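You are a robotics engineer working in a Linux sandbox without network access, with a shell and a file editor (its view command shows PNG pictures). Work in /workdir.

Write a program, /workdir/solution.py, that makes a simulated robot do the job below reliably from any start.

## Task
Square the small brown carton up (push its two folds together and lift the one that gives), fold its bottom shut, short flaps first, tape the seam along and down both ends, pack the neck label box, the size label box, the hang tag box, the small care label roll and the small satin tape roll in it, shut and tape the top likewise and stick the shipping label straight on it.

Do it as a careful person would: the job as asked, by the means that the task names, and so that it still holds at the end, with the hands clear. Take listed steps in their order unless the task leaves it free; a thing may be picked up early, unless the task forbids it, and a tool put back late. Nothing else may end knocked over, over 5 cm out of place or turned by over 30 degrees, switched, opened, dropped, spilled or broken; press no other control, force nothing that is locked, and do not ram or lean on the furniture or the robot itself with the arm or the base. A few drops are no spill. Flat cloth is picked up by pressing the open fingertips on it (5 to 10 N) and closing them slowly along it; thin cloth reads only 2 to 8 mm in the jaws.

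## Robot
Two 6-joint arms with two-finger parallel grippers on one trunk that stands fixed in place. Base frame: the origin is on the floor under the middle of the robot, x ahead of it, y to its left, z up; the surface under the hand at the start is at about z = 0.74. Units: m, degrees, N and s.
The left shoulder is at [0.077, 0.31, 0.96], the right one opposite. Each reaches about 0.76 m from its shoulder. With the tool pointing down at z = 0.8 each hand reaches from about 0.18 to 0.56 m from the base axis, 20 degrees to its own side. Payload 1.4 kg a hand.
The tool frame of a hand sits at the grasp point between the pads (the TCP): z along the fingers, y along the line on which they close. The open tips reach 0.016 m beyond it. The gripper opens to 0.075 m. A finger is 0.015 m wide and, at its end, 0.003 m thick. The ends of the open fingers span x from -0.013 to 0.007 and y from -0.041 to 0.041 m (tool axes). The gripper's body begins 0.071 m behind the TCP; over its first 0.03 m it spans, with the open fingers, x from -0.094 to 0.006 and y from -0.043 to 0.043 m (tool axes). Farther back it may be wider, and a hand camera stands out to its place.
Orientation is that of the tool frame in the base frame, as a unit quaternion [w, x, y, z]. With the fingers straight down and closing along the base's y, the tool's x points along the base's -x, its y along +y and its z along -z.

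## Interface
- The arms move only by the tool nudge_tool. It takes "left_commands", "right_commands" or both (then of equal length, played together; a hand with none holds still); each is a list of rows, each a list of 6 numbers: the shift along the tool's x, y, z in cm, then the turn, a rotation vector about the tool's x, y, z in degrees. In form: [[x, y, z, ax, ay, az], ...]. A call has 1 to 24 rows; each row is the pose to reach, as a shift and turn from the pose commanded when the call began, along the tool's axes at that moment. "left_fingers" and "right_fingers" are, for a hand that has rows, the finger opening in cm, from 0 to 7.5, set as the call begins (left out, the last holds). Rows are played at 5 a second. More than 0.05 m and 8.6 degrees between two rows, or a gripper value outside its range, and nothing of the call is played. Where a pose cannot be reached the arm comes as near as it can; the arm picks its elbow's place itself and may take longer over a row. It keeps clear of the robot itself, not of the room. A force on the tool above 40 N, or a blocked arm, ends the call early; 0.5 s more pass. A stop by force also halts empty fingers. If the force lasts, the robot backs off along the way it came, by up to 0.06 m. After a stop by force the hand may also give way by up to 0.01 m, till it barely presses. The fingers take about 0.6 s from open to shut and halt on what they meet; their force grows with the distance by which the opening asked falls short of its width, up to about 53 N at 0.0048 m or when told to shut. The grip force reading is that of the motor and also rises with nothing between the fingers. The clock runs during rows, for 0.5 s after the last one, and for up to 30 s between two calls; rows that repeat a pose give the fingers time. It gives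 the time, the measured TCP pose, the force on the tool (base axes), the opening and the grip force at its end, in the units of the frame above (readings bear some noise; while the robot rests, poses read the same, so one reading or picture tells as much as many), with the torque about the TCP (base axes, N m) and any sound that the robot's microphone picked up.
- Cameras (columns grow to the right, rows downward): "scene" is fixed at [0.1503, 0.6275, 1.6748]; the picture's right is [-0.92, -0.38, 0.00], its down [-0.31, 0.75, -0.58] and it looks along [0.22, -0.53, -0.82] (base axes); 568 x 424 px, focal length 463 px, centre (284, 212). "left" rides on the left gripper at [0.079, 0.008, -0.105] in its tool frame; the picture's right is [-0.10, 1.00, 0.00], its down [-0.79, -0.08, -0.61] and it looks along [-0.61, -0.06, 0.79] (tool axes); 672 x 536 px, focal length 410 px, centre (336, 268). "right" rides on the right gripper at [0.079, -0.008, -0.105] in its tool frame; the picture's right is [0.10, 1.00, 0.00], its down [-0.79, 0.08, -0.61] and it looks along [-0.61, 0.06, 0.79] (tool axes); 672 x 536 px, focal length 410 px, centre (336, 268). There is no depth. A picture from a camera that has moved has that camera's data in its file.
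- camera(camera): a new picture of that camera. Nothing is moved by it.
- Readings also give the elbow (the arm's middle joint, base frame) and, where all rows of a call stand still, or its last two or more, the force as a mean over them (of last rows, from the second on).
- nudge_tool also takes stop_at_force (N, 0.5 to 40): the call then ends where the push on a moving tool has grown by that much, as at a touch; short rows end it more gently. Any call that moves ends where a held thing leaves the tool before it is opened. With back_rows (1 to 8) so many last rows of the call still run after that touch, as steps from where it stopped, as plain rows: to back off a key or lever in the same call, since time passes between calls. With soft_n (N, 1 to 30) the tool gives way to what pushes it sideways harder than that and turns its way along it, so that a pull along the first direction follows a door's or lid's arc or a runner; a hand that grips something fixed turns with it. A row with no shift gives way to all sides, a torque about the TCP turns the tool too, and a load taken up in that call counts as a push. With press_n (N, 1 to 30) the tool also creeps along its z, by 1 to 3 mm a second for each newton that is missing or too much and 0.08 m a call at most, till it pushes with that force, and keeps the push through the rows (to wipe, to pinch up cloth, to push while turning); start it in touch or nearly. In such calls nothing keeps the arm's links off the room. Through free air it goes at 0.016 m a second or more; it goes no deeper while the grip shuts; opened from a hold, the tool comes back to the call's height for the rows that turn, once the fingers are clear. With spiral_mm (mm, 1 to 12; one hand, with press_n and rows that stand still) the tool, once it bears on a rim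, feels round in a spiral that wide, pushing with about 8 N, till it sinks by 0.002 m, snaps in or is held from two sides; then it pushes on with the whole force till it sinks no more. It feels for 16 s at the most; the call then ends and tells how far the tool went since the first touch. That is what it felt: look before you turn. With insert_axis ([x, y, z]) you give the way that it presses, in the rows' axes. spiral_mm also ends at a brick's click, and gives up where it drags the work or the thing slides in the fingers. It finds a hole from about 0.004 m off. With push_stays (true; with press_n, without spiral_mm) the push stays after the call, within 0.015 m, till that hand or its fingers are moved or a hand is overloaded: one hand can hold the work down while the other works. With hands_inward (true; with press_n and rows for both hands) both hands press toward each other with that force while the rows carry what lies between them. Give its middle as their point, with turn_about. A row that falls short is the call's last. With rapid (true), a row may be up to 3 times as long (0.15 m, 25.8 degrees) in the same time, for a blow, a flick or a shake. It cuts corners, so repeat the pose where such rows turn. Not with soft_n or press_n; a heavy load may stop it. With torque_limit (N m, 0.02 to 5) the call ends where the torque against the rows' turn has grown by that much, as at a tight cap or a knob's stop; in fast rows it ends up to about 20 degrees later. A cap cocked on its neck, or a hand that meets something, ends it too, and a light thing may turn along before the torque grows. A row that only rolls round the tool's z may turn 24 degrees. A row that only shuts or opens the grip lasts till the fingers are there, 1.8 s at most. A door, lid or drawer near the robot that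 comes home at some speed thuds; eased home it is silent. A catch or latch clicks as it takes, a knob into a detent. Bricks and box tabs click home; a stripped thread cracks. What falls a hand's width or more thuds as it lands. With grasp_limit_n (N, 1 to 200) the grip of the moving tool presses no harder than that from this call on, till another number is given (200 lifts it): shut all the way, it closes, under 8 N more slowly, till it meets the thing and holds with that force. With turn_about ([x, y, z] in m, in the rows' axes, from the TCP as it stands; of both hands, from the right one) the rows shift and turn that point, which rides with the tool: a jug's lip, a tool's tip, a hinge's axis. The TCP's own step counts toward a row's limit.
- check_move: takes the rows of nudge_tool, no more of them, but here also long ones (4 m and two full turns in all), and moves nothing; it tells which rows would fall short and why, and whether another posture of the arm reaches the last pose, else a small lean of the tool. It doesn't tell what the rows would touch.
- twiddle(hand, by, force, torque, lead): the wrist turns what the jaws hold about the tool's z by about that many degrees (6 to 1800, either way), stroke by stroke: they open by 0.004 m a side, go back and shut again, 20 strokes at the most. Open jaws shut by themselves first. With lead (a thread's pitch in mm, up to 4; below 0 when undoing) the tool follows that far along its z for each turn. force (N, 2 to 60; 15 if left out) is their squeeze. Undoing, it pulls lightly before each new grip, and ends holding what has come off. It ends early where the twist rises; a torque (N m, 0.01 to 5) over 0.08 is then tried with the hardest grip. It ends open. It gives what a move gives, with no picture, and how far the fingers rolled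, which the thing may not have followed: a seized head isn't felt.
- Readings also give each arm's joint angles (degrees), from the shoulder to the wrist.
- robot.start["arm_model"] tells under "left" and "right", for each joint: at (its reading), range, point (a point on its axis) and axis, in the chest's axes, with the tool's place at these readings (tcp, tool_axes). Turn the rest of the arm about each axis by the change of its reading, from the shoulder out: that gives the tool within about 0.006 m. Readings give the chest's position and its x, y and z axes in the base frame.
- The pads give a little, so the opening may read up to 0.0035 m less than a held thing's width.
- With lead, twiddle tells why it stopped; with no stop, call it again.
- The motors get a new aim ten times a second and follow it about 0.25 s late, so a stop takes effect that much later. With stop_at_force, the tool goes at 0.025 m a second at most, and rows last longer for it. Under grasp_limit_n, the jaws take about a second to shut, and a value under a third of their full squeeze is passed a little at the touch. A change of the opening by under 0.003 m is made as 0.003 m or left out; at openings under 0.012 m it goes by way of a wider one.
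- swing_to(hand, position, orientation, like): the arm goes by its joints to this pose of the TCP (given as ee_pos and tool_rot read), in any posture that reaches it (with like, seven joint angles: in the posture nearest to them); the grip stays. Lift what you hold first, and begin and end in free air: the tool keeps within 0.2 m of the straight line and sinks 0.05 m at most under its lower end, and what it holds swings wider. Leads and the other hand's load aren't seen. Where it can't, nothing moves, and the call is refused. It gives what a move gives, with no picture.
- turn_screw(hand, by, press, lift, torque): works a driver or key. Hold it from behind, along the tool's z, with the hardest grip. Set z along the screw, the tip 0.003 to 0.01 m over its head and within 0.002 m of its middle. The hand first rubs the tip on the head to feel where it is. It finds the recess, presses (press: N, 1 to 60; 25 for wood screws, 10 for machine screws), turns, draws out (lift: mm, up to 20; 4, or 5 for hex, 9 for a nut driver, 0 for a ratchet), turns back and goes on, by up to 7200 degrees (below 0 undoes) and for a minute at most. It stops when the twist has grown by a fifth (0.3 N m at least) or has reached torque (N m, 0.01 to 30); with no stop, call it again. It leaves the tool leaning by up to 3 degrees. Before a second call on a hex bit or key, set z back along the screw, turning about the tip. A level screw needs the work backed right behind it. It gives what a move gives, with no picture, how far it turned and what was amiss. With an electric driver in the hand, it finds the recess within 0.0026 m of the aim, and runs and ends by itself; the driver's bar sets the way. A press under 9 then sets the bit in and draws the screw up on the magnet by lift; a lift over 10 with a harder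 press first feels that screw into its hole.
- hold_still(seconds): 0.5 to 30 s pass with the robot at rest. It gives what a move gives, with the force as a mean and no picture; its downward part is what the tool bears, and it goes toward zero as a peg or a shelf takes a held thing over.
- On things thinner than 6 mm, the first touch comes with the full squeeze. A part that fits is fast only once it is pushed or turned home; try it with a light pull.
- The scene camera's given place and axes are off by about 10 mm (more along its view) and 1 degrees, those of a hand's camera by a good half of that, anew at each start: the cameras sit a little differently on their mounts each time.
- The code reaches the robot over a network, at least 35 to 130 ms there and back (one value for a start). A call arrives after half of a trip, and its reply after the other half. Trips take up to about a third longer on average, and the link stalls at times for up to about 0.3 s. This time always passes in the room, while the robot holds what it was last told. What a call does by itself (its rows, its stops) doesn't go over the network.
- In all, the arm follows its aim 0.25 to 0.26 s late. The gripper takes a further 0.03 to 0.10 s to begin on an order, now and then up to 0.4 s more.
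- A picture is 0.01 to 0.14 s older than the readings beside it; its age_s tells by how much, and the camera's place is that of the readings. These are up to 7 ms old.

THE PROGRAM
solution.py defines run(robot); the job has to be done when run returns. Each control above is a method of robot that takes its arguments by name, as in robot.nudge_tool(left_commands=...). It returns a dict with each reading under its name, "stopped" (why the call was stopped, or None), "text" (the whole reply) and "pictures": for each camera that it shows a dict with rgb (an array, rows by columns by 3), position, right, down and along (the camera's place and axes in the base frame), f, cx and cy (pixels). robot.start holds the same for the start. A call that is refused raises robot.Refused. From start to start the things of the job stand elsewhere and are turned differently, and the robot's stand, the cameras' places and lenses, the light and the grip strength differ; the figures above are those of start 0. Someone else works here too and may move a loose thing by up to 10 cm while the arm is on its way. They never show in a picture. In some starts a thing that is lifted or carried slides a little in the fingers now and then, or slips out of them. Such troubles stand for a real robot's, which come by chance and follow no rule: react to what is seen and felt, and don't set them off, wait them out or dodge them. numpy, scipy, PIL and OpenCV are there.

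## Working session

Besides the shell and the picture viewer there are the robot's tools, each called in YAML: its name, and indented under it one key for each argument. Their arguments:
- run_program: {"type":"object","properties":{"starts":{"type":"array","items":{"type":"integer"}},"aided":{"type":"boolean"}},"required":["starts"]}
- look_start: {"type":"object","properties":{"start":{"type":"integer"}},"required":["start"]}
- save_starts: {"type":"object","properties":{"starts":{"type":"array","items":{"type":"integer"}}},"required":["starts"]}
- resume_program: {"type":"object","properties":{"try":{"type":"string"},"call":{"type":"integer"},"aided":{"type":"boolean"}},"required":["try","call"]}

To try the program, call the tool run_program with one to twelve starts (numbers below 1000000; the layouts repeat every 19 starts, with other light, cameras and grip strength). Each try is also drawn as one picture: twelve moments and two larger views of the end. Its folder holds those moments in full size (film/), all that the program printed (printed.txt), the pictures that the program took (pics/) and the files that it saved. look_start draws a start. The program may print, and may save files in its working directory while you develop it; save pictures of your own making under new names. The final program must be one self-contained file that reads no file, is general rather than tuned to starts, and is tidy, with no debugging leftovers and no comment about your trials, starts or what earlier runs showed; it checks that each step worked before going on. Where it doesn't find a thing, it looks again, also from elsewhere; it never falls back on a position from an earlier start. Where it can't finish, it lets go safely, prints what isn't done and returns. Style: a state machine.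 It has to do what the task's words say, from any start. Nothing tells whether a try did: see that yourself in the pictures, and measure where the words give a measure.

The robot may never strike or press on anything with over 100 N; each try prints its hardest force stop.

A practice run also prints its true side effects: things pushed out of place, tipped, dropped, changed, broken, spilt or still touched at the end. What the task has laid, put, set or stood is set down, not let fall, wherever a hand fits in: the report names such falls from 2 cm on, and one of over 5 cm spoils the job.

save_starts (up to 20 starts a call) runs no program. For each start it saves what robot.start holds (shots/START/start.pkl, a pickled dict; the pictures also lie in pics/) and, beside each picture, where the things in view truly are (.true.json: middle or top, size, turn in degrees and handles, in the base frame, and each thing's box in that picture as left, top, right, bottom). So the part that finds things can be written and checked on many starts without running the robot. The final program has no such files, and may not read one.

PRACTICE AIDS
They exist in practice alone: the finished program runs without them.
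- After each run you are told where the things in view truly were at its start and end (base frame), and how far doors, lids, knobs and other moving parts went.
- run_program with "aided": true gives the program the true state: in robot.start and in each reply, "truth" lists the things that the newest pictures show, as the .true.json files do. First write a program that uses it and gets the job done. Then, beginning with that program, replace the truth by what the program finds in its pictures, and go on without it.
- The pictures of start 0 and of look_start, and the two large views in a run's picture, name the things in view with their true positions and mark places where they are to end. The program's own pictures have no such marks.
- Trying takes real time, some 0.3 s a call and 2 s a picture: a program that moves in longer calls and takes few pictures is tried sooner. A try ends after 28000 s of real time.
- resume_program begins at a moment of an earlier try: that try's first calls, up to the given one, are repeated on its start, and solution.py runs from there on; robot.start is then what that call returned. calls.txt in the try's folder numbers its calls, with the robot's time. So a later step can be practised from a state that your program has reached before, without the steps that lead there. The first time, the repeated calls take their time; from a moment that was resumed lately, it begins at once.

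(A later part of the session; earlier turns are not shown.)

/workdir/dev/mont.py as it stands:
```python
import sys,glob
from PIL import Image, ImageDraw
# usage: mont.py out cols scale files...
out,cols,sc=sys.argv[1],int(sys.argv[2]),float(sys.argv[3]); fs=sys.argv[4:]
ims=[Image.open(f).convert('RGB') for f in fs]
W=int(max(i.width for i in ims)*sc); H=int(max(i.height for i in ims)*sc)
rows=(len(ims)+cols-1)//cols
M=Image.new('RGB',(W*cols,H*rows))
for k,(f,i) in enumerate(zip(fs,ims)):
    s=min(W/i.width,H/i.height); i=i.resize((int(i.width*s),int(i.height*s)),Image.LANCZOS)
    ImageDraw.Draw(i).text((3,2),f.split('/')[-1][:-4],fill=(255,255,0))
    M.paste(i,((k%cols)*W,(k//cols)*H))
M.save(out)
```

```bash
cd /workdir && cat -n src/h_eyes.py; cat dev/harness.py
```

```text
     1	# ------------------------------------------------------------------------------------------ finding things
     2	
     3	PLACE = {'x': 0.015, 'y': 0.015, 'yaw': 6}
     4	HINT, MATCH, SURE = 0.3, 0.55, 0.75
     5	UNSEEN = [block((0.17, -0.9, TABLE), (1.1, 0.9, 0.87)), block((0.62, -0.9, TABLE), (1.1, 0.9, 1.1))]
     6	SURVEY = (((0.36, 0.36), (0.36, -0.47)), ((0.6, 0.32), (0.62, -0.36)), ((0.42, 0.1), (0.62, -0.08)))
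     7	OUTSKIRTS = ((0.45, -0.62), (0.2, -0.62), (0.0, -0.65), (0.7, -0.55), (0.38, -0.2), (0.3, 0.52), (0.55, 0.52),
     8	             (0.25, 0.15), (0.72, 0.1))
     9	
    10	
    11	def find(thing, views, spreads, others):
    12	    """Searches whole pictures for a thing; its best fit and how well that matches."""
    13	    evidence = [Evidence(view, thing, others) for view in views]
    14	    marks = [apply(inverse(pose(rot_z(thing.yaw), (thing.x, thing.y, 0))), mark) for mark in thing.marks()]
    15	    points = np.vstack(marks)
    16	    middle, size = (points.min(0) + points.max(0)) / 2, np.ptp(points[:, :2], axis=0).max()
    17	    parts = [mark.mean(0) for mark in marks] if len(marks) < 3 else [middle]
    18	
    19	    def guess(point, yaw, part=middle):
    20	        return thing.placed((*(point - rot_z(yaw) @ part)[:2], yaw))
    21	
    22	    def promise(point):
    23	        near = sorted(evidence, key=lambda item: -item.amount(point, size / 2))[:3]
    24	        guesses = [guess(point, yaw, part) for yaw in thing.turns(point) for part in parts]
    25	        covers = [sum(item.overlap(each.marks()) for item in near) for each in guesses]
    26	        order = np.argsort(covers)[::-1]
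    27	        area = sum(item.view.cover(guesses[order[0]].marks()).sum() for item in near)
    28	        return max(covers) / (1 + area), [guesses[k] for k in order[:4]], near
    29	
    30	    spreads = thing.unknowns({**spreads, 'x': size / 6, 'y': size / 6, 'yaw': 15})
    31	    patches = [(abs(math.log(count / (1 + item.view.cover(guess(point, 0).marks()).sum()))), point)
    32	               for item in evidence for point, count in item.view.blobs(item.score > 0, middle[2])]
    33	    spots, best = [], (thing, 0.0)
    34	    for misfit, point in sorted(patches, key=lambda patch: patch[0]):
    35	        if misfit < 1.5 and len(spots) < 30 and all(math.dist(point, spot) > size / 3 for spot in spots):
    36	            spots.append(point)
    37	    for _, guesses, near in sorted(map(promise, spots), key=lambda lead: -lead[0])[:4]:
    38	        rough = max((search(each, near, spreads) for each in guesses), key=lambda result: result[1])[0]
    39	        best = max(best, refine(rough, near, spreads), key=lambda result: result[1])
    40	        if best[1] > SURE:
    41	            break
    42	    return best
    43	
    44	
    45	class Table:
    46	    """Where the table top is, from the pixels that show it and those that show the floor beside it."""
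    47	    CORNER, CELL = vec(-0.2, -0.85), 0.01
    48	
    49	    def __init__(self, views):
    50	        cells = np.stack(np.meshgrid(np.arange(102), np.arange(155), 0, indexing='ij'), -1)[:, :, 0]
    51	        cells = cells * self.CELL + (*self.CORNER, TABLE)
    52	        top, floor = (sum(lookup(view.has(colour), view.pixels(cells)).astype(int) for view in views)
    53	                      for colour in (Colour.TABLE, Colour.FLOOR))
    54	        mask = cv2.morphologyEx((top > 3 * floor).astype(np.uint8), cv2.MORPH_OPEN, disc(2))
    55	        _, labels, stats, _ = cv2.connectedComponentsWithStats(mask)
    56	        areas = stats[1:, 4]
    57	        if not len(areas) or areas.max() < 500:
    58	            raise Setback('the table was not seen')
    59	        large = np.isin(labels, 1 + np.flatnonzero(areas > areas.max() / 4)).astype(np.uint8)
    60	        inside = cv2.fillConvexPoly(np.zeros_like(mask), cv2.convexHull(cv2.findNonZero(large)), 1)
    61	        inside[cv2.morphologyEx((floor > top).astype(np.uint8), cv2.MORPH_OPEN, disc(2)) > 0] = 0
    62	        within, without = (cv2.distanceTransform(part, cv2.DIST_L2, 5) for part in (inside, 1 - inside))
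    63	        self.depth = (within - without) * self.CELL
    64	
    65	    def margin(self, points):
    66	        """How far inside the table's edge each point lies."""
    67	        cells = (points[..., :2] - self.CORNER) / self.CELL
    68	        return map_coordinates(self.depth, cells.reshape(-1, 2).T, order=1, mode='nearest').reshape(cells.shape[:-1])
    69	
    70	
    71	def patch(x, y):
    72	    return lattice([block((x - 0.15, y - 0.15, TABLE), (x + 0.15, y + 0.15, TABLE))], 0.075)
    73	
    74	
    75	class Eyes:
    76	    """Takes the hand cameras to where they see things, and keeps the scene up to date."""
    77	
    78	    def __init__(self, rig, scene):
    79	        self.rig, self.scene = rig, scene
    80	
    81	    def shoot(self, subjects, boxes, distances=(0.42, 0.56), elevations=(50, 88), earlier=(), side=EZ):
    82	        """A picture by each arm of the points given for it, rather from one side and not as the earlier ones."""
    83	        goals = {}
    84	        for arm, points in subjects.items():
    85	            other = self.rig.other(arm)
    86	            Q, cameras, shown = viewpoints(arm, points, distances, elevations, boxes,
    87	                                           Body(other, goals[other], OPEN) if other in goals else at_rest(other))
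    88	            novelty = np.min([np.linalg.norm(cameras[:, :3, 3] - view.camera[:3, 3], axis=1) for view in earlier]
    89	                             + [np.full(len(Q), 0.15)], axis=0)
    90	            merit = 4 * shown + 8 * novelty - cameras[:, :3, 2] @ side - np.abs(Q - arm.aim).max(1) / 150
    91	            if len(Q):
    92	                goals[arm] = Q[np.argmax(merit)]
    93	        if goals:
    94	            self.rig.travel(goals, boxes, grip=OPEN, rest=1)
    95	        return [self.rig.photograph(arm) for arm in goals]
    96	
    97	    def survey(self):
    98	        """Calibrates the arms against the flat carton, finds every thing and gives the table."""
    99	        self.scene.clear()
   100	        views = [view for spots in SURVEY
   101	                 for view in self.shoot({arm: patch(*spot) for arm, spot in zip(self.rig.arms, spots)}, UNSEEN)]
   102	        blank = self.rough_blank(views)
   103	        for arm in self.rig.arms:
   104	            views += self.walk_round(arm, blank)
   105	        self.scene.note(calibrate(self.rig.arms, views, blank))
   106	        board, quality = find(Board(0, 0, 0), views, {}, self.scene.values())
   107	        if quality > HINT:
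   108	            self.scene.note(board)
   109	        plainest_first = sorted(GOODS, key=lambda good: isinstance(good, PrintedRoll))
   110	        for thing in (Gun(0.45, -0.5, 0), Label(0.6, -0.3, 0), *plainest_first):
   111	            self.seek(thing, views, self.rig.arms, UNSEEN)
   112	        label = self.scene['shipping label']
   113	        self.scene.note(label.placed(self.scene.note(self.feeder_under(label, views)).place))
   114	        return Table(views)
   115	
   116	    @staticmethod
   117	    def feeder_under(label, views):
   118	        """The feeder is at that end of the label where the pictures show least else than its dark colour."""
   119	        def doubt(feeder):
   120	            pixels = [view.flags[view.cover(feeder.solids()) & ~view.cover(label.solids(), 3) & view.clear]
   121	                      for view in views]
   122	            return np.mean(np.concatenate(pixels) != int(feeder.colour))
   123	
   124	        return min((Feeder(label.x, label.y, wrap(label.yaw + turn)) for turn in (0, 180)), key=doubt)
   125	
   126	    @staticmethod
   127	    def rough_blank(views):
   128	        """The flat carton is by far the largest patch of card."""
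   129	        patches = [(size * math.dist(point, view.camera[:3, 3]) ** 2, point) for view in views
   130	                   for point, size in view.blobs(view.has(Colour.CARD), TABLE)]
   131	        if not patches:
   132	            raise Setback('the flat carton was not found')
   133	        point = max(patches, key=lambda each: each[0])[1]
   134	        evidence = [Evidence(view, Carton(0, 0, 0)) for view in views]
   135	        guesses = [Carton(*(point + rot_z(yaw) @ EY * WIDTH / 2)[:2], yaw) for yaw in range(-50, 51, 25)]
   136	        return max((search(guess, evidence, {'x': 0.04, 'y': 0.04, 'yaw': 15}) for guess in guesses),
   137	                   key=lambda result: result[1])[0]
   138	
   139	    def walk_round(self, arm, blank):
   140	        """Pictures of the flat carton from postures as unlike each other as can be."""
   141	        other = self.rig.other(arm)
   142	        self.rig.travel({other: other.rest}, UNSEEN)
   143	        points = np.array([blank.at(0, y, z) for y in np.linspace(-0.185, 0.185, 6) for z in (-0.127, 0.127)])
   144	        Q, _, shown = viewpoints(arm, points, (0.27, 0.48), (38, 88), UNSEEN, at_rest(other))
   145	        if not len(Q):
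   146	            raise Setback('the flat carton cannot be looked at')
   147	        Q, chosen, views = Q[shown >= min(0.7, np.percentile(shown, 80))], [arm.aim], []
   148	        for _ in range(8):
   149	            unlike = np.linalg.norm((Q[:, None] - np.array(chosen)) * (1.5, 1.5, 1, 1, 1.5, 0.6), axis=2).min(1)
   150	            chosen.append(Q[np.argmax(unlike)])
   151	        while len(chosen) > 1:
   152	            nearest = 1 + np.argmin(np.abs(np.array(chosen[1:]) - arm.aim).max(1))
   153	            self.rig.travel({arm: chosen.pop(nearest)}, UNSEEN, rest=1)
   154	            views.append(self.rig.photograph(arm))
   155	        return views
   156	
   157	    def seek(self, thing, views, arms, boxes):
   158	        """Finds a thing in the pictures at hand, or else looks over the table for it, adding to them."""
   159	        def nearest(spot):
   160	            return min(arms, key=lambda arm: math.dist(arm.root[:2], spot))
   161	
   162	        spots = sorted([*OUTSKIRTS, *sum(SURVEY, ())], key=lambda spot: math.dist(spot, thing.place[:2]))
   163	        new, others = views, self.scene.others(thing)
   164	        while True:
   165	            found, quality = find(thing, new, {}, others) if new else (None, 0.0)
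   166	            if HINT < quality < SURE:
   167	                closer = self.inspect(found, [nearest(found.place[:2])], boxes, earlier=views)
   168	                found, quality = find(thing, closer, {}, others)
   169	                views += closer
   170	            if quality > MATCH:
   171	                return self.scene.note(found)
   172	            if not spots:
   173	                raise Setback(f'the {thing.name} was not found')
   174	            spot = spots.pop(0)
   175	            new = self.shoot({nearest(spot): patch(*spot)}, boxes + self.scene.boxes(), (0.36, 0.56), earlier=views)
   176	            views += new
   177	
   178	    def inspect(self, thing, arms, boxes, further=0.0, earlier=()):
   179	        """Pictures of a thing from as near as shows the whole of it."""
   180	        points = thing.points()[::3 if isinstance(thing, Carton) else 1]
   181	        size = np.ptp(points, axis=0).max()
   182	        distances = (0.17 + 0.45 * size + further, 0.3 + 0.6 * size + further)
   183	        return self.shoot(dict.fromkeys(arms, points), boxes + self.scene.boxes(), distances, (40, 80), earlier)
   184	
   185	    def match(self, states, views, spreads):
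   186	        """The thing as the pictures show it, starting from the states that it may be in; or None."""
   187	        others, best = self.scene.others(states[0]), (None, MATCH)
   188	        for fitting, state in itertools.product((fit, find), states):
   189	            found, quality = fitting(state, views, state.unknowns(spreads), others)
   190	            if quality > best[1]:
   191	                best = replace(found, yaw=state.yaw + wrap(found.yaw - state.yaw, state.period)), quality
   192	            if best[1] > SURE or (best[0] and state is states[-1]):
   193	                return self.scene.note(best[0])
   194	        return None
   195	
   196	    def sight(self, thing, arms, otherwise=(), **spreads):
   197	        """A thing that is expected in that state, or else in others, or None; spreads name what may differ."""
   198	        views = []
   199	        self.scene.note(thing)
   200	        for further in (0.0, 0.08):
   201	            views += self.inspect(thing, arms, [], further, views)
   202	            found = views and self.match([thing, *otherwise], views, {**PLACE, **spreads})
   203	            if found:
   204	                return found
   205	        return None
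   206	
   207	    def look(self, thing, arms, otherwise=(), **spreads):
   208	        """Like sight, but a thing that is not where it was is searched for."""
   209	        found = self.sight(thing, arms, otherwise, **spreads)
   210	        if not found and isinstance(thing, Carton):
   211	            raise Setback('the carton does not look as it should')
   212	        return found or self.seek(thing, [], arms, [])
   213	
   214	    def glance(self, good, arm):
   215	        """A last look from where the hand hovers, in case the good has been moved meanwhile; None if unsure."""
   216	        spreads = good.unknowns({**PLACE, 'base': 0.003})
   217	        found, quality = fit(good, [self.rig.photograph(arm)], spreads, self.scene.others(good))
   218	        if quality < SURE:
   219	            return None
   220	        self.scene.note(replace(found, base=TABLE))
   221	        return found
   222	
   223	    def taped(self, points, aside, normal, tint, arm):
   224	        """Whether the points on the carton are by tint redder than the card aside, or glint; None if unseen."""
   225	        for view in self.shoot({arm: points}, self.scene.boxes(), (0.2, 0.36), (20, 85), side=3 * unit(normal + EZ)):
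   226	            beside = np.vstack([points + aside, points - aside])
   227	            facing = unit(view.camera[:3, 3] - points.mean(0)) @ normal > 0.2
   228	            if facing and min(view.shows(points), view.shows(beside)) > 0.4:
   229	                red, green, blue = np.log(view.colours(points) / np.median(view.colours(beside), axis=0)).T
   230	                return bool(np.mean((red - green > tint) | (blue > 0.25)) > 0.8)
   231	        return None
"""solution.py stub: harness.run(robot, resume=('061_start11', 23), until='tape', most=4). Logs to log.txt, overlays ov/, states st/."""
import sys,os,pickle,time,shutil,traceback,builtins; sys.path.insert(0,'/workdir/build'); sys.path.insert(0,'/workdir/dev')
import program as P
from program import *
from offline import overlay,classes
np.set_printoptions(suppress=True,precision=1,linewidth=250)
def mm(v): return '('+','.join(f'{1000*x:.0f}' for x in v)+')'
def short(t):
    if t is None: return 'None'
    s=f'{t.name} {mm((t.x,t.y))} {t.yaw:.1f}'
    if isinstance(t,Carton): s+=f' {t.stance} w{t.wall:.0f} n{t.near:.0f} f{t.far:.0f} r{t.right:.0f} l{t.left:.0f}'
    return s
class Spy:
    def __init__(s,robot):
        s.robot,s.Refused,s.start=robot,robot.Refused,robot.start; s.calls=0; s.t=robot.start['time_s']; s.truth={}; s.last=robot.start; s.pics=0
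        s.to_world=np.eye(4); s.f=open('log.txt','w',buffering=1)
    def log(s,*a): print(f'{s.calls:3d} {s.t:5.0f}',*a,file=s.f)
    def __getattr__(s,name):
        def call(**k):
            try: r=getattr(s.robot,name)(**k)
            except s.Refused as e: s.log('REFUSED',name,str(e)[:300]); raise
            s.calls+=1; s.pics+=name=='camera'; s.t=r.get('time_s',s.t); s.truth={t['name']:t for t in r.get('truth',[])}
            if name!='camera': s.last=r
            for l in r.get('text','').split('\n'):
                if any(w in l for w in ('heard','leant','out of reach','stopped','short')) and not l.startswith('truth'): s.log('  TEXT',l[:240])
            return r
        return call
    def true(s,thing):
        "truth minus estimate, world frame"
        T=next((v for n,v in s.truth.items() if n.endswith(thing.name) and 'centre' in v),None)
        if T is None: return ''
        c=apply(s.to_world,vec(*T['centre'])); yaw=T['yaw']+azimuth(s.to_world[:3,0])
        if isinstance(thing,Carton):
            mine=min(thing.panels()[0][[0,2]],key=lambda p:math.dist(p,c)); out=f'err {mm(c-mine)} {wrap(yaw+90-thing.yaw,180):.0f} tilt {T["tilt"]}'
            for n,v in s.truth.items():
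                if 'carton' in n and 'now' in v and (n.endswith('left wall') or ('flap' in n and ('top' in n)==(thing.stance=='upright'))): out+=f' {n.split()[3][0] if "flap" in n else "W"}{v["now"]:.0f}'
            return out
        return f'err {mm(c[:2]-thing.place[:2])} z{1000*c[2]:.0f} {wrap(yaw-thing.yaw+90*isinstance(thing,Label),thing.period):.0f} tilt {T.get("tilt")}'
def run(robot,resume=None,until=None,most=5,edit=None,count=999):
    spy=Spy(robot); os.makedirs('ov',exist_ok=True); os.makedirs('st',exist_ok=True); shutil.copy('/workdir/build/program.py','program.txt')
    n=0
    if resume:
        n=resume[1]; d=pickle.load(open(f'/workdir/runs/{resume[0]}/st/{n:03d}.pkl','rb')); job=d['job']
        spy.calls,spy.to_world=d['calls'],d['to_world']; job.rig.robot=spy; job.state=getattr(job,d['state']); job.rig.read(robot.start)
        if edit: edit(job)
    else: job=Job(spy)
    def where(): return '/'.join(f.name for f in traceback.extract_stack()[:-2] if f.filename.endswith('program.py') and f.name not in('step','play','move'))+':'+str([f.lineno for f in traceback.extract_stack() if f.filename.endswith('program.py') and f.name==(job.state.__name__)][:1])
    play=Rig.play
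    def logged(rig,*m,**o):
        try: play(rig,*m,**o)
        finally:
            w=where(); free='travel' in w; c=job.scene.get('carton')
            if job.state.__name__ in DETAIL and not free: show(job,w[-22:],*(x.arm for x in m))
            else: spy.log(' ',w,*(f'{x.arm.name[0].upper()} lag{mm(x.arm.lag)}'+('' if free else f' F{np.round(spy.last[x.arm.name+"_wrist_force"]).astype(int).tolist()} w{1000*x.arm.width:.1f}') for x in m),'|',spy.true(c) if c else '')
    Rig.play=logged
    seen=[0]
    def shown(kind,thing,views,r):
        spy.log('   ',kind,f'q{r[1]:.2f}',short(r[0]),'|',spy.true(r[0]),f'[ov{seen[0]}]')
        vs=sorted(views,key=lambda v:-(v.cover(r[0].marks())&v.clear).sum())[:2]
        if vs: cv2.imwrite(f'ov/{seen[0]}.jpg',np.hstack([overlay(v,[r[0]]) for v in vs])[:420,:,::-1])
        if len(views)<5:
            keep=[(v.arm.name,v.q,v.width,v.other,v.lens,v.focal,cv2.imencode('.png',v.rgb)[1]) for v in views]
            pickle.dump((thing,r,keep,dict(job.scene),n),open(f'ov/{seen[0]}.pkl','wb'))
        seen[0]+=1; return r
    fit0,find0,share0=P.fit,P.find,Eyes.taped
    P.fit=lambda t,v,s,o=(): shown('fit',t,v,fit0(t,v,s,o))
    P.find=lambda t,v,s,o: shown('find',t,v,find0(t,v,s,o))
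    def share(*a):
        r=share0(*a); spy.log('    share',r,'pic',spy.pics); return r
    Eyes.taped=share
    look0=Eyes.look
    def look(*a,**k):
        r=look0(*a,**k)
        if job.state.__name__ in DETAIL: scene_pic(job)
        return r
    Eyes.look=look
    cal=P.calibrate
    def calibrate(arms,views,carton):
        pickle.dump([(v.arm.name,v.q,v.width,v.other,v.lens,v.focal,cv2.imencode('.png',v.rgb)[1]) for v in views],open('survey.pkl','wb'))
        c=cal(arms,views,carton); T=spy.truth.get('small brown carton')
        if T: spy.to_world=pose(rot_z(c.yaw),(c.x,c.y,0))@inverse(pose(rot_z(T['yaw']+90),(*T['centre'][:2],0)))
        spy.log('calibrated',short(c),T and (T['centre'],T['yaw']),*(a.offset for a in arms)); return c
    P.calibrate=calibrate
    P.print=lambda *a: (spy.log('PRINT',*a),builtins.print(f'{spy.t:.0f}',*a))
    base=sum(job.setbacks.values())
    try:
        while job.state:
            name=job.state.__name__; state,job.state,job.rig.robot=job.state,None,None
            pickle.dump(dict(job=job,state=name,calls=spy.calls,to_world=spy.to_world),open(f'st/{n:03d}.pkl','wb')); job.state,job.rig.robot=state,spy
            spy.log(f'STATE {n} {name}')
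            if name==until or sum(job.setbacks.values())-base>=most or count==0: break
            job.step(); n+=1; count-=1
            if name=='survey' and job.layout:
                L=job.layout; spy.log('LAYOUT',*(short(t)[7:24] for t in (L.blank,L.bottom,L.spit,L.top)),short(L.parked)); pickle.dump((job.scene,L.table),open('scene.pkl','wb'))
    except Exception: spy.log(traceback.format_exc()); print(traceback.format_exc(limit=-2))
    print('end',n,job.state and job.state.__name__,len(job.done)); return job
def show(job,tag,*arms):
    "truth of carton parts in the frame of the scene's carton"
    spy=job.rig.robot; c=job.carton; I=inverse(c.frame)@spy.to_world; out=[]
    for n,v in sorted(spy.truth.items()):
        k=n.replace('small brown carton','').split()
        if 'carton' not in n or 'inside' in n: continue
        if not k or k==['back','wall']: out.append(('F' if not k else 'B')+mm(apply(I,vec(*v['centre'])))+(f'y{wrap(v["yaw"]+azimuth(I[:3,0])+90,180):.0f}' if not k else ''))
        if 'now' in v and (k==['left','wall'] or 'flap' in k) and abs(v['now'])>1.5: out.append(f'{k[0][0]}{k[1][0]}{v["now"]:.0f}')
    spy.log('SHOW',tag,*out,*(a.name[0].upper()+mm(rot_z(-c.yaw)@a.lag)+'ff'+nn(rot_z(-c.yaw)@a.push[:3])+'+'+nn(rot_z(-c.yaw)@residual(a)) for a in arms))
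def nn(v): return '('+','.join(f'{x:.1f}' for x in v)+')'
DETAIL=set()
def residual(arm):
    "extra force at the fingertips that the joint errors show"
    T=arm.goal; p=apply(T,vec(-.008,0,.008)); J=np.column_stack([(apply(arm.tool(arm.aim+.01*e),vec(-.008,0,.008))-p)/rad(.01) for e in np.eye(6)])
    w=1/STIFFNESS; return np.linalg.lstsq(J.T*w[:,None],rad(arm.aim-arm.q),rcond=None)[0]
def scene_pic(job): job.rig.robot.camera(camera='scene')
def gunshow(job,tag):
    "true roller centre in the carton's frame (across, along, over the lid) and the gun's true axis"
    spy=job.rig.robot; scene_pic(job); g=spy.truth.get('red tape gun'); c=job.carton; I=inverse(c.frame)@spy.to_world
    exp=inverse(c.frame)@job.right.actual@inverse(TAPING_GRIP)
    if not g: spy.log('GUN',tag,'unseen',job.rig.sounds); return
    m,h=apply(I,vec(*g['centre'])),apply(I,vec(*g['handles'][0]))
    H=vec(-.0935,-.019,0); d=m-h; ang=math.atan2(-d[1],-d[2])-math.atan2(.019,.0935)
    R=np.column_stack([(0,-math.sin(ang),-math.cos(ang)),(0,-math.cos(ang),math.sin(ang)),-EX])
    spy.log('GUN',tag,'centre',mm(m-EZ*LID),'read',mm(exp[:3,3]-EZ*LID),'lean %.1f'%deg(ang),'dx',mm(d[:1]),'roller',mm(m+R@ROLLER-EZ*LID),'read',mm(apply(exp,ROLLER)-EZ*LID),g['yaw'],g['tilt'],'res',nn(rot_z(-c.yaw)@residual(job.right)),job.rig.sounds,spy.true(c))
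```

```bash
cd /workdir && ls runs | tail -20; ls runs/089_start9/pics | tail; cat -n src/i_handling.py | sed -n 110,200p; cat -n src/d_rig.py
```

```text
077_start8
078_start6
079_start6
080_start0
080_start10
080_start11
080_start14
080_start3
080_start5
080_start7
080_start9
081_start0
082_start0
083_start0
084_start0
085_start0
086_start0
087_start0
088_start0
089_start9
232_scene.json
232_scene.png
235_right.json
235_right.png
236_scene.json
236_scene.png
243_right.json
243_right.png
244_scene.json
244_scene.png
   110	        lean, pitch = (np.interp(angle, self.KNOTS, values) for values in (self.leans, self.pitches))
   111	        R = rot(-EY if self.short else -EX, pitch) @ axes(o * sin(lean) - EZ * cos(lean), o)
   112	        lower = -np.sign(R[2, 1]) * min(1, pitch / 10)
   113	        slant = vec(-0.677, 0.13 * lower, -0.736)
   114	        rise, run = R @ slant @ EZ, -R @ slant @ o
   115	        overlap = np.interp(angle, (45, 75), (0.021, self.overlap))
   116	        flush, out = 90 - azimuth((run, rise)), FLAP - overlap * math.hypot(run, rise)
   117	        touch = self.point(min(angle, flush), FLAP) + self.point(max(angle, flush), out) - self.point(flush, out)
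   118	        return carton.frame @ pose(R, touch - R @ (vec(-0.003, 0.003 * lower, 0.017) + overlap * slant))
   119	
   120	    def push(self, carton, angle):
   121	        tilt, force = (np.interp(angle, self.KNOTS, values) for values in (self.TILTS, self.forces))
   122	        way = -FLAPS[self.flap] * sin(tilt) - EZ * cos(tilt) + (EX if self.short else EY) * self.bias
   123	        return carton.toward(way) * force
   124	
   125	    def press(self, arm, carton, start, end):
   126	        angles = steps(start, end, 6.5)
   127	        return arm.along([self.pose(carton, a) for a in angles], [self.push(carton, a) for a in angles])
   128	
   129	
   130	RIGHT_FOLD = Fold('right', -0.01, (26,) * 6, (24, 22, 18.5, 17, 14.5, 12.5), (2.5, 6.5, 4.8, 4, 3.5, 3.5), -0.12)
   131	LEFT_FOLD = Fold('left', -0.023, (30, 30, 30, 30, 34, 37), (18, 15, 9.5, 7, 3, 3), (2.5, 6.5, 4.8, 4, 6, 6), 0, 0.015)
   132	BRIDGE = Fold('left', -0.017, (31,) * 6, (6,) * 6, (3.5,) * 6, 0, 0.015)
   133	FAR_FOLD = Fold('far', 0.084, (13, 13, 10, 5, -3, -5), (47, 48, 55, 60, 61, 60), (3, 9.5, 6.8, 6, 6.2, 7))
   134	NEAR_FOLD = Fold('near', 0.055, (21, 21, 21, 22, 31, 35.5), (25, 25, 21, 18, 12, 12), (3, 10, 6.8, 6.6, 7.4, 8.4))
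   135	
   136	
   137	def pin_pose(carton):
   138	    """The right fingertips on the far flap, to keep it shut while the near one is folded."""
   139	    return tip_at(down(carton.yaw, 38, 30), carton.at(0.035, -0.085, LID))
   140	
   141	
   142	def cage_pose(arm, carton, out=0.0, up=0.0):
   143	    """The half open fingers about a corner of the shut carton; the two hands take opposite corners."""
   144	    pitch, inset = (22, 0.013) if arm.side > 0 else (31, 0.011)
   145	    corner = vec(-WIDTH / 2 - CARD, LENGTH / 2 + CARD, 0) + unit(EX - EY) * (inset - out)
   146	    point = carton.at(*corner * arm.side + EZ * (LID - 0.019 + up))
   147	    return tip_at(rot(rot_z(arm.bearing(point)) @ -EY, pitch) @ down(carton.yaw - 45), point)
   148	
   149	
   150	SPIT_GRIP, SPIT_CLEAR, SPIT_DOWN, SPIT_ROLL = 0.105, 0.15, 0.074, 165
   151	
   152	
   153	def spit_pose(arm, carton, height, roll, out=0.0):
   154	    """The shut fingertips on an end wall, by which the hands roll the carton over as on a spit."""
   155	    z = -arm.side * EY * cos(15) + (EX * sin(55) - EZ * cos(55)) * sin(15)
   156	    R = rot_z(carton.yaw) @ axes(z, rot(EY, roll - 60) @ -EZ)
   157	    return tip_at(R, carton.over(0, arm.side * (LENGTH / 2 + CARD + out), height))
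   158	
   159	
   160	# ------------------------------------------------------------------- how they take the gun, goods and label
   161	
   162	HOVER = 0.045
   163	TURNING_GRIP = pose(rot(EY, -12) @ np.diag([-1.0, 1, -1]), (-0.085, -0.019, -0.003))
   164	TAPING_GRIP = pose(np.diag([1.0, -1, -1]), (-0.037, -0.019, -0.005))
   165	ROLLER = vec(0.1415, -0.0505, 0)
   166	GUN_LOAD, GUN_SAG, HANDLE = (0.45, vec(0.062, -0.01, 0)), vec(0.002, 0.002, 0.007), 0.022
   167	GUN_BALLS = np.array([(*apply(inverse(TAPING_GRIP), ball[:3]), ball[3]) for ball in (
   168	    *((0.038 + 0.03 * cos(a), 0.008 + 0.03 * sin(a), 0, 0.03) for a in range(0, 360, 60)),
   169	    *((*ROLLER[:2], z, 0.014) for z in (-0.015, 0.015)), (0.12, -0.03, 0, 0.028),
   170	    *((x, -0.019, 0, 0.02) for x in (-0.14, -0.11, -0.08, -0.05)))])
   171	
   172	# The roller's way: its place along the seam and over the top, the gun's lean, and the push along and up.
   173	TAPE_START = np.array([(-0.16, 0, -10, 0, 0), (-0.14, -0.041, -10, 0, 0), (-0.1255, -0.041, -10, 1, 0)])
   174	TAPE_CATCH = np.array([(-0.1255, -0.041, -10, 5, 0), (-0.1255, -0.03, -10, 5, 0)])
   175	TAPE_RISE = np.array([TAPE_CATCH[-1], (-0.1255, -0.004, -8, 3.5, 0), (-0.1255, 0.016, -5, 0, 0),
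   176	                      (-0.11, 0.02, 0, 0, 0), (-0.108, 0.012, 0, 0, -5), (-0.03, 0.012, 5, 1, -5)])
   177	TAPE_FALL = np.array([TAPE_RISE[-1], (0.025, 0.012, 20, 0, -5), (0.07, 0.012, 59, 0, -5), (0.1, 0.012, 59, 0, -5),
   178	                      (0.112, 0.012, 59, 0, -3), (0.13, 0.004, 59, 0, 0), (0.13, -0.01, 59, 0, 0),
   179	                      (0.1255, -0.01, 59, -4.8, -1), (0.1255, -0.05, 59, -4.8, -0.7)])
   180	TAPE_CUT = np.array([TAPE_FALL[-1], (0.1255, -0.05, 59, 0, 0), (0.14, -0.05, 59, 0, 0)])
   181	
   182	
   183	def taping_pose(carton, along, over, lean):
   184	    R = np.column_stack([(0, -sin(lean), -cos(lean)), (0, -cos(lean), sin(lean)), -EX])
   185	    return shifted(carton.frame @ pose(R, vec(0, along, LID + over) - R @ ROLLER) @ TAPING_GRIP, GUN_SAG)
   186	
   187	
   188	def rolling(arm, carton, way, step):
   189	    rows = [row for a, b in zip(way, way[1:]) for row in steps(a, b, vec(step, step, 5, 9, 9))]
   190	    poses = [taping_pose(carton, *row[:3]) for row in rows]
   191	    forces = [carton.toward((0, *row[3:])) for row in rows]
   192	    lever = apply(inverse(TAPING_GRIP), ROLLER)
   193	    return arm.along(poses, [np.r_[force, np.cross(T[:3, :3] @ lever, force)] for T, force in zip(poses, forces)])
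   194	
   195	
   196	ANCHOR_PUSH = -16 * EZ
   197	
   198	
   199	def anchor_poses(carton):
   200	    """Ways for the left hand to pin the carton beside the seam while the gun rolls down the left end."""
     1	
     2	# --------------------------------------------------------------------------------------------- the robot
     3	
     4	class Rig:
     5	    """Both arms and their cameras behind one interface."""
     6	
     7	    def __init__(self, robot):
     8	        self.robot = robot
     9	        self.arms = self.left, self.right = Arm('left'), Arm('right')
    10	        self.sounds, self.table = [], None
    11	        self.read(robot.start)
    12	        for arm in self.arms:
    13	            picture = robot.start['pictures'][arm.name]
    14	            arm.command, arm.aim = arm.nominal(arm.q), arm.q
    15	            arm.lens, arm.focal = inverse(arm.command) @ camera_pose(picture), picture['f']
    16	
    17	    def other(self, arm):
    18	        return self.right if arm is self.left else self.left
    19	
    20	    def read(self, reply):
    21	        for arm in self.arms:
    22	            arm.q = np.delete(np.array(reply[arm.name + '_joint angles'], float), 2)
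    23	            arm.width = reply[arm.name + '_grip_width']
    24	        for text in reply.get('text', '').split('\n'):
    25	            if text.startswith('heard:'):
    26	                self.sounds += text[6:].replace(',', ' ').split()
    27	
    28	    def call(self, control, **arguments):
    29	        try:
    30	            reply = getattr(self.robot, control)(**arguments)
    31	        except self.robot.Refused as refusal:
    32	            raise Setback(f'the robot refused a move ({refusal})') from None
    33	        if control != 'camera':
    34	            self.read(reply)
    35	        return reply
    36	
    37	    def synchronise(self, arm, rise=0.0):
    38	        """Rows count from the commanded pose, which cannot be read; an absolute move makes it known."""
    39	        arm.push = np.zeros(6)
    40	        target = raised(arm.nominal(arm.q), rise)
    41	        x, y, z, w = Rotation.from_matrix(target[:3, :3]).as_quat()
    42	        try:
    43	            self.call('swing_to', hand=arm.name, position=target[:3, 3].tolist(),
    44	                      orientation=[float(v) for v in (w, x, y, z)])
    45	        except Setback:
    46	            target = arm.nominal(arm.q)
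    47	        arm.command, arm.aim, arm.heading = target, arm.q, np.zeros(6)
    48	
    49	    def wait(self, seconds):
    50	        self.call('hold_still', seconds=seconds)
    51	
    52	    def play(self, *motions, **options):
    53	        """Plays the motions together; the shorter ones hold their last row."""
    54	        count = max(len(motion.rows) for motion in motions)
    55	        tracks = [self.track(motion, count) for motion in motions]
    56	        rows = []
    57	        for k in range(count):
    58	            pairs = [(track[k], track[k + 1]) for track in tracks]
    59	            size = max(np.max(np.divide(apart(a[0], b[0]), (0.049, 8.5))) for a, b in pairs)
    60	            rows += [[(blend(a[0], b[0], t), *b[1:]) for a, b in pairs] for t in steps(0, 1, 1 / max(size, 1))]
    61	        grips = {m.arm.name + '_fingers': 100.0 * m.grip for m in motions if m.grip is not None}
    62	        for first in range(0, len(rows), 24):
    63	            part, commands = rows[first:first + 24], {}
    64	            for i, motion in enumerate(motions):
    65	                moves = [inverse(motion.arm.command) @ row[i][0] for row in part]
    66	                commands[motion.arm.name + '_commands'] = [
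    67	                    np.r_[100 * T[:3, 3], rotvec(T[:3, :3])].tolist() for T in moves]
    68	            reply = self.call('nudge_tool', **commands, **(grips if first == 0 else {}), **options)
    69	            for motion, state in zip(motions, part[-1]):
    70	                motion.arm.command, motion.arm.aim, motion.arm.heading, motion.arm.push = state
    71	            if reply['stopped'] or 'out of reach' in reply['text']:
    72	                for arm in self.arms:
    73	                    self.synchronise(arm)
    74	                    arm.wariness += 0.003 * (f'{arm.name} hand out of reach' in reply['text']
    75	                                             and "robot's body" in reply['text'])
    76	                raise Setback(f"a move was stopped ({reply['stopped'] or 'out of reach'})")
    77	
    78	    @staticmethod
    79	    def track(motion, count):
    80	        """Command, aim, heading and push of an arm before the motion and after each of its rows."""
    81	        arm = motion.arm
    82	        if isinstance(motion.push, list):
    83	            pushes = [np.r_[push, ZERO][:6] for push in padded(motion.push, count)]
    84	        else:
    85	            last = arm.push if motion.push is None else np.r_[motion.push, ZERO][:6]
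    86	            pushes = np.linspace(arm.push, last, count + 1)[1:]
    87	        track = [(arm.command, arm.aim, arm.heading, arm.push)]
    88	        for q, push in zip(padded(motion.rows, count), pushes):
    89	            heading = np.clip(track[-1][2] + (q - track[-1][1]) / 0.08, -1, 1)
    90	            track.append((arm.nominal(arm.lead(q, heading, push)), q, heading, push))
    91	        return track
    92	
    93	    def travel(self, goals, boxes, grip=None, rest=0):
    94	        """Takes one or both arms through free air to tool poses or postures."""
    95	        goals = {arm: goal if np.ndim(goal) == 1 else arm.joints(goal)[0] for arm, goal in goals.items()}
    96	        widths = {arm: max(arm.width, grip or 0) if arm in goals else arm.width for arm in self.arms}
    97	        cares = ((0.025, self.table), (0.015, self.table), (0.006, None))
    98	        for care, order in itertools.product(cares, itertools.permutations(goals)):
    99	            rows = self.ways(order, goals, widths, FIXTURES + boxes, care)
   100	            if rows:
   101	                self.play(*(Motion(arm, padded(Q, len(Q) + rest), [ZERO], grip) for arm, Q in rows.items()))
   102	                return
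   103	        raise Setback('no free way was found')
   104	
   105	    def ways(self, order, goals, widths, boxes, care):
   106	        """Plans the arms one after the other, then starts the second as early as is safe."""
   107	        bodies, rows = {arm: at_rest(arm) for arm in self.arms}, {}
   108	        for arm in order:
   109	            other = self.other(arm)
   110	            bodies[arm] = Body(arm, goals[arm], widths[arm])
   111	            if other in goals and not rows and bodies[arm].gap_to(bodies[other]) < 0.02:
   112	                return None
   113	            way = Planner(arm, goals[arm], widths[arm], boxes, bodies[other], *care).way()
   114	            if way is None:
   115	                return None
   116	            rows[arm] = paced(arm, way)
   117	        if len(order) == 1:
   118	            return rows
   119	        first, second = order
   120	        for delay in range(0, len(rows[first]) + 3, 2):
   121	            late = [second.aim] * delay + rows[second]
   122	            count = max(len(rows[first]), len(late))
   123	            both = {first: padded(rows[first], count), second: padded(late, count)}
   124	            gaps = Body(first, both[first], widths[first]).gap_to(Body(second, both[second], widths[second]))
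   125	            if gaps.min() >= min(0.04, gaps[0] - 0.003, gaps[-1] - 0.003):
   126	                break
   127	        return both
   128	
   129	    def photograph(self, arm):
   130	        """A picture is older than its readings, so it counts only once the arm has come to rest."""
   131	        for _ in range(4):
   132	            picture = self.call('camera', camera=arm.name)['pictures'][arm.name]
   133	            view = View(picture, arm, self.other(arm))
   134	            if np.all(np.less(apart(view.lens, arm.lens), (0.002, 0.35))):
   135	                break
   136	            self.wait(0.5)
   137	        return view
```

```bash
cd /workdir && ls runs/089_start9/pics | tr '\n' ' '; python dev/mont.py tmp/m.png 3 0.7 runs/089_start9/pics/229_right.png runs/089_start9/pics/231_right.png runs/089_start9/pics/235_right.png; cat runs/089_start9/log.txt | cut -c1-260
```

```text
223_right.json 223_right.png 225_right.json 225_right.png 229_right.json 229_right.png 231_right.json 231_right.png 232_scene.json 232_scene.png 235_right.json 235_right.png 236_scene.json 236_scene.png 243_right.json 243_right.png 244_scene.json 244_scene.png 188   339 STATE 18 tape
189   342   look/sight/inspect/shoot/travel:[] R lag(-2,-1,-1) | err (-0,1,-1) 0 tilt 90 l90 f90 b86 W88 r90
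190   342     fit q0.87 tape gun (375,-469) 46.8 |  [ov0]
191   347   travel:[] R lag(-4,3,-3) | err (-0,1,-1) 0 tilt 90 l90 f90 b86 W88
192   348   :[] R lag(-5,5,-1) F[0, 0, 5] w49.9 | err (-0,1,-1) 0 tilt 90 l90 f90 b86 W88
193   350   :[] R lag(-0,1,-1) F[0, 0, 4] w21.8 | err (-0,1,-1) 0 tilt 90 l90 f90 b86 W88
195   352   :[] R lag(9,1,3) F[0, 1, -8] w21.8 | err (-0,1,-1) 0 tilt 90 l90 f90 b86 W88
197   352 GUN lifted centre (-345,-300,-123) read (-346,-301,-96) lean -62.7 dx (92) roller (-345,-151,-143) read (-204,-350,-90) 46.0 10 res (-1.8,0.4,-0.7) [] err (-0,1,-1) 0 tilt 90 l90 f90 b86 W88
199   358   travel:[] R lag(1,1,-7) | err (1,1,-1) 0 tilt 90 l90 f90 b86 W88
201   358 GUN hanging centre (27,-236,124) read (4,-234,130) lean -13.1 dx (17) roller (27,-154,-3) read (2,-157,1) 95.0 100 res (-1.8,0.3,0.6) [] err (1,1,-1) 0 tilt 90 l90 f90 b86 W88
202   360   catch_tape:[] R lag(1,0,-8) F[13, -3, -6] w21.8 | err (1,1,-1) 0 tilt 90 l90 f90 b86 W88
203   362   catch_tape:[] R lag(2,-1,-13) F[4, -4, -10] w21.8 | err (1,2,-1) 0 tilt 90 l90 f90 b86 W88
204   364   catch_tape:[] R lag(-1,1,-8) F[12, -4, -6] w21.8 | err (1,2,-1) 0 tilt 90 l90 f90 b86 W88
205   365   catch_tape:[] R lag(-0,1,-16) F[4, -4, -11] w21.8 | err (2,3,-1) 1 tilt 90 l90 f90 b86 W88
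206   367   catch_tape:[] R lag(-2,3,-9) F[13, -5, -6] w21.8 | err (2,3,-1) 1 tilt 90 l90 f90 b86 W88
207   368   catch_tape:[] R lag(-3,4,-17) F[6, -5, -11] w21.8 | err (2,5,-1) 3 tilt 90 l90 f90 b86 W88
207   368 PRINT the tape was not heard to catch
209   368 GUN caught centre (24,-199,85) read (3,-194,91) lean -13.1 dx (14) roller (24,-118,-42) read (-2,-115,-37) 99.0 99 res (-3.3,0.2,1.4) [] err (2,5,-1) 3 tilt 90 l90 f90 b86 W88
```

View /workdir/tmp/m.png

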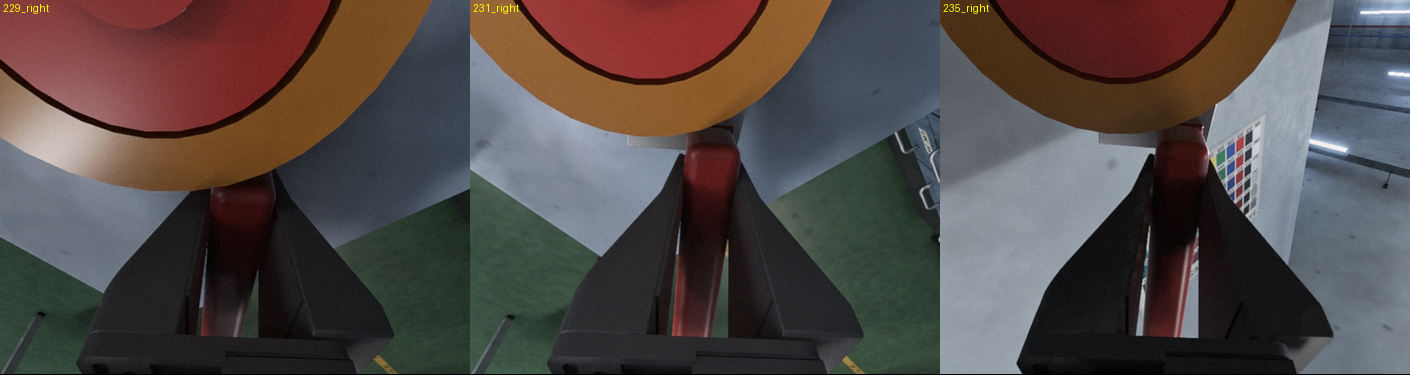

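```bash
cd /workdir && cat -n src/e_models.py
```

```text
     1	
     2	
     3	# ------------------------------------------------------------------------------------ the things of the job
     4	
     5	class Colour(enum.IntFlag):
     6	    FLOOR, TABLE, CARD, TAPE, RED, PINK, GREEN, YELLOW, BLUE, WHITE, DARK = (1 << k for k in range(11))
     7	
     8	
     9	@dataclass(frozen=True)
    10	class Thing:
    11	    """Something on the table: solids are its shape, marks the part of that in its colour, boxes what arms avoid."""
    12	    x: float
    13	    y: float
    14	    yaw: float
    15	    other_colours, period, supports = Colour.WHITE, 180, ()
    16	
    17	    @property
    18	    def frame(self):
    19	        return pose(rot_z(self.yaw), (self.x, self.y, TABLE))
    20	
    21	    @property
    22	    def place(self):
    23	        return vec(self.x, self.y, self.yaw)
    24	
    25	    def placed(self, place):
    26	        return replace(self, x=float(place[0]), y=float(place[1]), yaw=float(place[2]))
    27	
    28	    def at(self, *point):
    29	        return apply(self.frame, vec(*point))
    30	
    31	    def over(self, *point):
    32	        """A point in level axes that start on the table under the thing."""
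    33	        return vec(self.x, self.y, TABLE) + rot_z(self.yaw) @ point
    34	
    35	    def toward(self, direction):
    36	        return rot_z(self.yaw) @ direction
    37	
    38	    def solids(self):
    39	        return [corners(box) for box in self.boxes()]
    40	
    41	    def marks(self):
    42	        return self.solids()
    43	
    44	    def turns(self, point):
    45	        """The ways in which it may be turned if it stands at a point."""
    46	        return range(-self.period // 2, self.period // 2, 20)
    47	
    48	    def unknowns(self, spreads):
    49	        """What a fit may vary, and by about how much."""
    50	        return spreads
    51	
    52	    def points(self):
    53	        return np.vstack(self.marks())
    54	
    55	
    56	LENGTH, WIDTH, CARD, FLAP = 0.22, 0.15, 0.0035, 0.0765
    57	LONG_HINGE, SHORT_HINGE, LID = 0.0505, 0.0465, 0.0523
    58	FLAPS = {'near': -EX, 'right': -EY, 'far': EX, 'left': EY}
    59	
    60	
    61	@dataclass(frozen=True)
    62	class Carton(Thing):
    63	    """A tube of four walls with a flap at either end of each.
    64	
    65	    Its frame sits in the middle of the tube: y along the seam to the left, z toward the end that is being
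    66	    worked on. The stance is 'lying' (on a long wall, whose middle is x and y), 'inverted' (on its open top
    67	    flaps) or 'upright'. wall is the angle at the corners of the tube; a flap is at 90 when it is shut.
    68	    """
    69	    stance: str = 'lying'
    70	    wall: float = 2.0
    71	    near: float = 0.0
    72	    right: float = 0.0
    73	    far: float = 0.0
    74	    left: float = 0.0
    75	    name, colour, other_colours = 'carton', Colour.CARD | Colour.TAPE, Colour.DARK
    76	
    77	    @property
    78	    def across(self):
    79	        return vec(sin(self.wall), -cos(self.wall), 0) * WIDTH
    80	
    81	    @functools.cached_property
    82	    def frame(self):
    83	        if self.stance == 'lying':
    84	            R = rot_z(self.yaw) @ np.column_stack([EZ, EY, -EX])
    85	            return pose(R, vec(self.x, self.y, TABLE + CARD) + R @ self.across / 2)
    86	        height = LID if self.stance == 'upright' else LONG_HINGE + FLAP
    87	        return pose(rot_z(self.yaw), (self.x, self.y, TABLE + height))
    88	
    89	    def shut(self):
    90	        return replace(self, **dict.fromkeys(FLAPS, 90.0))
    91	
    92	    def opened(self):
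    93	        return replace(self, **dict.fromkeys(FLAPS, 0.0))
    94	
    95	    def turned_over(self):
    96	        """It has much the same outline either way up: bottom shut and up, or top open and up."""
    97	        if self.stance == 'inverted':
    98	            return replace(self.opened(), stance='upright', wall=180 - self.wall)
    99	        return replace(self.shut(), stance='inverted', wall=180 - self.wall)
   100	
   101	    def unknowns(self, spreads):
   102	        return spreads if self.stance == 'lying' else {'wall': 2.5, **spreads}
   103	
   104	    def panels(self):
   105	        """Middles, axes and half sizes of the four walls, the four upper and the four lower flaps."""
   106	        along = np.array([-EY, unit(self.across), EY, -unit(self.across)])
   107	        out = np.cross(along, EZ)
   108	        middle = np.array([-self.across, -EY * LENGTH, self.across, EY * LENGTH]) / 2
   109	        half, hinge = vec(LENGTH, WIDTH, LENGTH, WIDTH) / 2, vec(LONG_HINGE, SHORT_HINGE, LONG_HINGE, SHORT_HINGE)
   110	        ones = np.ones(4)
   111	        parts = [(middle + out * CARD / 2, np.tile(EZ, (4, 1)), out, half, hinge)]
   112	        lower = 90.0 * ones if self.stance == 'upright' else 0 * ones
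   113	        for up, angles in ((EZ, vec(self.near, self.right, self.far, self.left)), (-EZ, lower)):
   114	            c, s = cos(angles)[:, None], sin(angles)[:, None]
   115	            way, face = up * c - out * s, out * c + up * s
   116	            parts.append((middle + out * CARD / 2 + np.outer(hinge, up) + way * FLAP / 2, way, face,
   117	                          half - 0.00275, ones * FLAP / 2))
   118	        centres, ways, faces, lengths, heights = (np.concatenate(column) for column in zip(*parts))
   119	        R = self.frame[:3, :3] @ np.stack([np.cross(ways, faces), ways, faces], 2)
   120	        return apply(self.frame, centres), R, np.column_stack([lengths, heights, np.full(12, CARD / 2)])
   121	
   122	    def solids(self):
   123	        centres, R, halves = self.panels()
   124	        return list(centres[:, None] + (SIGNS * halves[:, None]) @ R.transpose(0, 2, 1))
   125	
   126	    def boxes(self):
   127	        return [(pose(R, centre), half) for centre, R, half in zip(*self.panels())]
   128	
   129	
   130	@dataclass(frozen=True)
   131	class Good(Thing):
   132	    """A box or a roll to be packed; base is the height of its underside."""
   133	    name: str = ''
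   134	    size: tuple = ()
   135	    colour: Colour = Colour.WHITE
   136	    round: bool = False
   137	    base: float = TABLE
   138	
   139	    @property
   140	    def frame(self):
   141	        return pose(rot_z(self.yaw), (self.x, self.y, self.base))
   142	
   143	    def boxes(self):
   144	        length, width, height = self.size
   145	        return [block((-length / 2, -width / 2, 0), (length / 2, width / 2, height), self.frame)]
   146	
   147	    def solids(self):
   148	        if self.round:
   149	            return [apply(self.frame, cylinder(0, 0, self.size[0] / 2, 0, self.size[2]))]
   150	        return super().solids()
   151	
   152	    def turns(self, point):
   153	        return [self.yaw] if self.round else super().turns(point)
   154	
   155	    def unknowns(self, spreads):
   156	        return {key: spread for key, spread in spreads.items() if key != 'yaw' or not self.round}
   157	
   158	    def balls(self, tool):
   159	        """Balls that cover it, in the frame of a tool that holds it."""
   160	        points = apply(inverse(tool), lattice([(T, half - 0.012) for T, half in self.boxes()], 0.04))
   161	        return np.c_[points, np.full(len(points), 0.014)]
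   162	
   163	
   164	class PrintedRoll(Good):
   165	    """A roll whose own colour is too like the table's; it is known by the mouth of its card core."""
   166	
   167	    def marks(self):
   168	        return [apply(self.frame, cylinder(0, 0, 0.0222, self.size[2], self.size[2]))]
   169	
   170	
   171	GOODS = (Good(0, 0, 0, 'neck label box', (0.09, 0.05, 0.034), Colour.GREEN),
   172	         Good(0, 0, 0, 'size label box', (0.075, 0.045, 0.03), Colour.YELLOW),
   173	         Good(0, 0, 0, 'hang tag box', (0.095, 0.052, 0.036), Colour.BLUE),
   174	         PrintedRoll(0, 0, 0, 'care label roll', (0.055, 0.055, 0.032), Colour.CARD, True),
   175	         Good(0, 0, 0, 'satin tape roll', (0.055, 0.055, 0.032), Colour.PINK, True))
   176	
   177	
   178	@dataclass(frozen=True)
   179	class Gun(Thing):
   180	    """The tape gun, lying on its side; its frame is in its middle, with x from the handle to the roller."""
   181	    name, colour, other_colours, period = 'tape gun', Colour.RED | Colour.PINK, Colour.TAPE | Colour.CARD, 360
   182	
   183	    @property
   184	    def frame(self):
   185	        return pose(rot_z(self.yaw), (self.x, self.y, TABLE + 0.029))
   186	
   187	    def marks(self):
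   188	        return [corners(block((-0.151, -0.03, -0.012), (-0.023, -0.008, 0.012), self.frame)),
   189	                apply(self.frame, cylinder(0.038, 0.008, 0.037, 0.025, 0.025))]
   190	
   191	    def boxes(self):
   192	        return [block(low, high, self.frame) for low, high in (
   193	            ((-0.154, -0.03, -0.029), (-0.01, -0.008, 0.018)), ((-0.017, -0.047, -0.029), (0.093, 0.063, 0.029)),
   194	            ((0.06, -0.063, -0.029), (0.154, 0.0, 0.027)))]
   195	
   196	
   197	@dataclass(frozen=True)
   198	class Feeder(Thing):
   199	    """What the shipping label lies on; it has the label's place."""
   200	    name, colour = 'label feeder', Colour.DARK
   201	
   202	    def boxes(self):
   203	        return [block((-0.027, -0.06, 0), (0.093, 0.06, 0.075), self.frame)]
   204	
   205	
   206	@dataclass(frozen=True)
   207	class Label(Thing):
   208	    """The shipping label; x runs from the end that overhangs the feeder to the end that lies on it."""
   209	    z: float = TABLE + 0.075
   210	    name, colour, supports = 'shipping label', Colour.WHITE, (Feeder, Carton)
   211	
   212	    @property
   213	    def frame(self):
   214	        return pose(rot_z(self.yaw), (self.x, self.y, self.z))
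   215	
   216	    def boxes(self):
   217	        return [block((-0.0513, -0.033, 0), (0.0513, 0.033, 0), self.frame)]
   218	
   219	
   220	@dataclass(frozen=True)
   221	class Board(Thing):
   222	    """The instruction board, which leans back along x from the middle of its foot."""
   223	    name, colour, other_colours, period = 'board', Colour.WHITE, ~Colour.WHITE, 360
   224	
   225	    def marks(self):
   226	        return [corners(self.slab(0.003))]
   227	
   228	    def boxes(self):
   229	        return [self.slab(0.15)]
   230	
   231	    def turns(self, point):
   232	        return azimuth(point) + np.arange(-40, 41, 20)
   233	
   234	    def slab(self, thickness):
   235	        return block((0, -0.213, 0), (thickness, 0.213, 0.341), self.frame @ pose(rot(EY, 29.7), ZERO))
   236	
   237	
   238	class Scene(dict):
   239	    """The things on the table by name, as they were last seen or left."""
   240	
   241	    def note(self, thing):
   242	        self[thing.name] = thing
   243	        return thing
   244	
   245	    def others(self, *things):
   246	        return [other for other in self.values() if all(other.name != thing.name for thing in things)]
   247	
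   248	    def boxes(self, *without):
   249	        return [box for other in self.others(*without) for box in other.boxes()]
```

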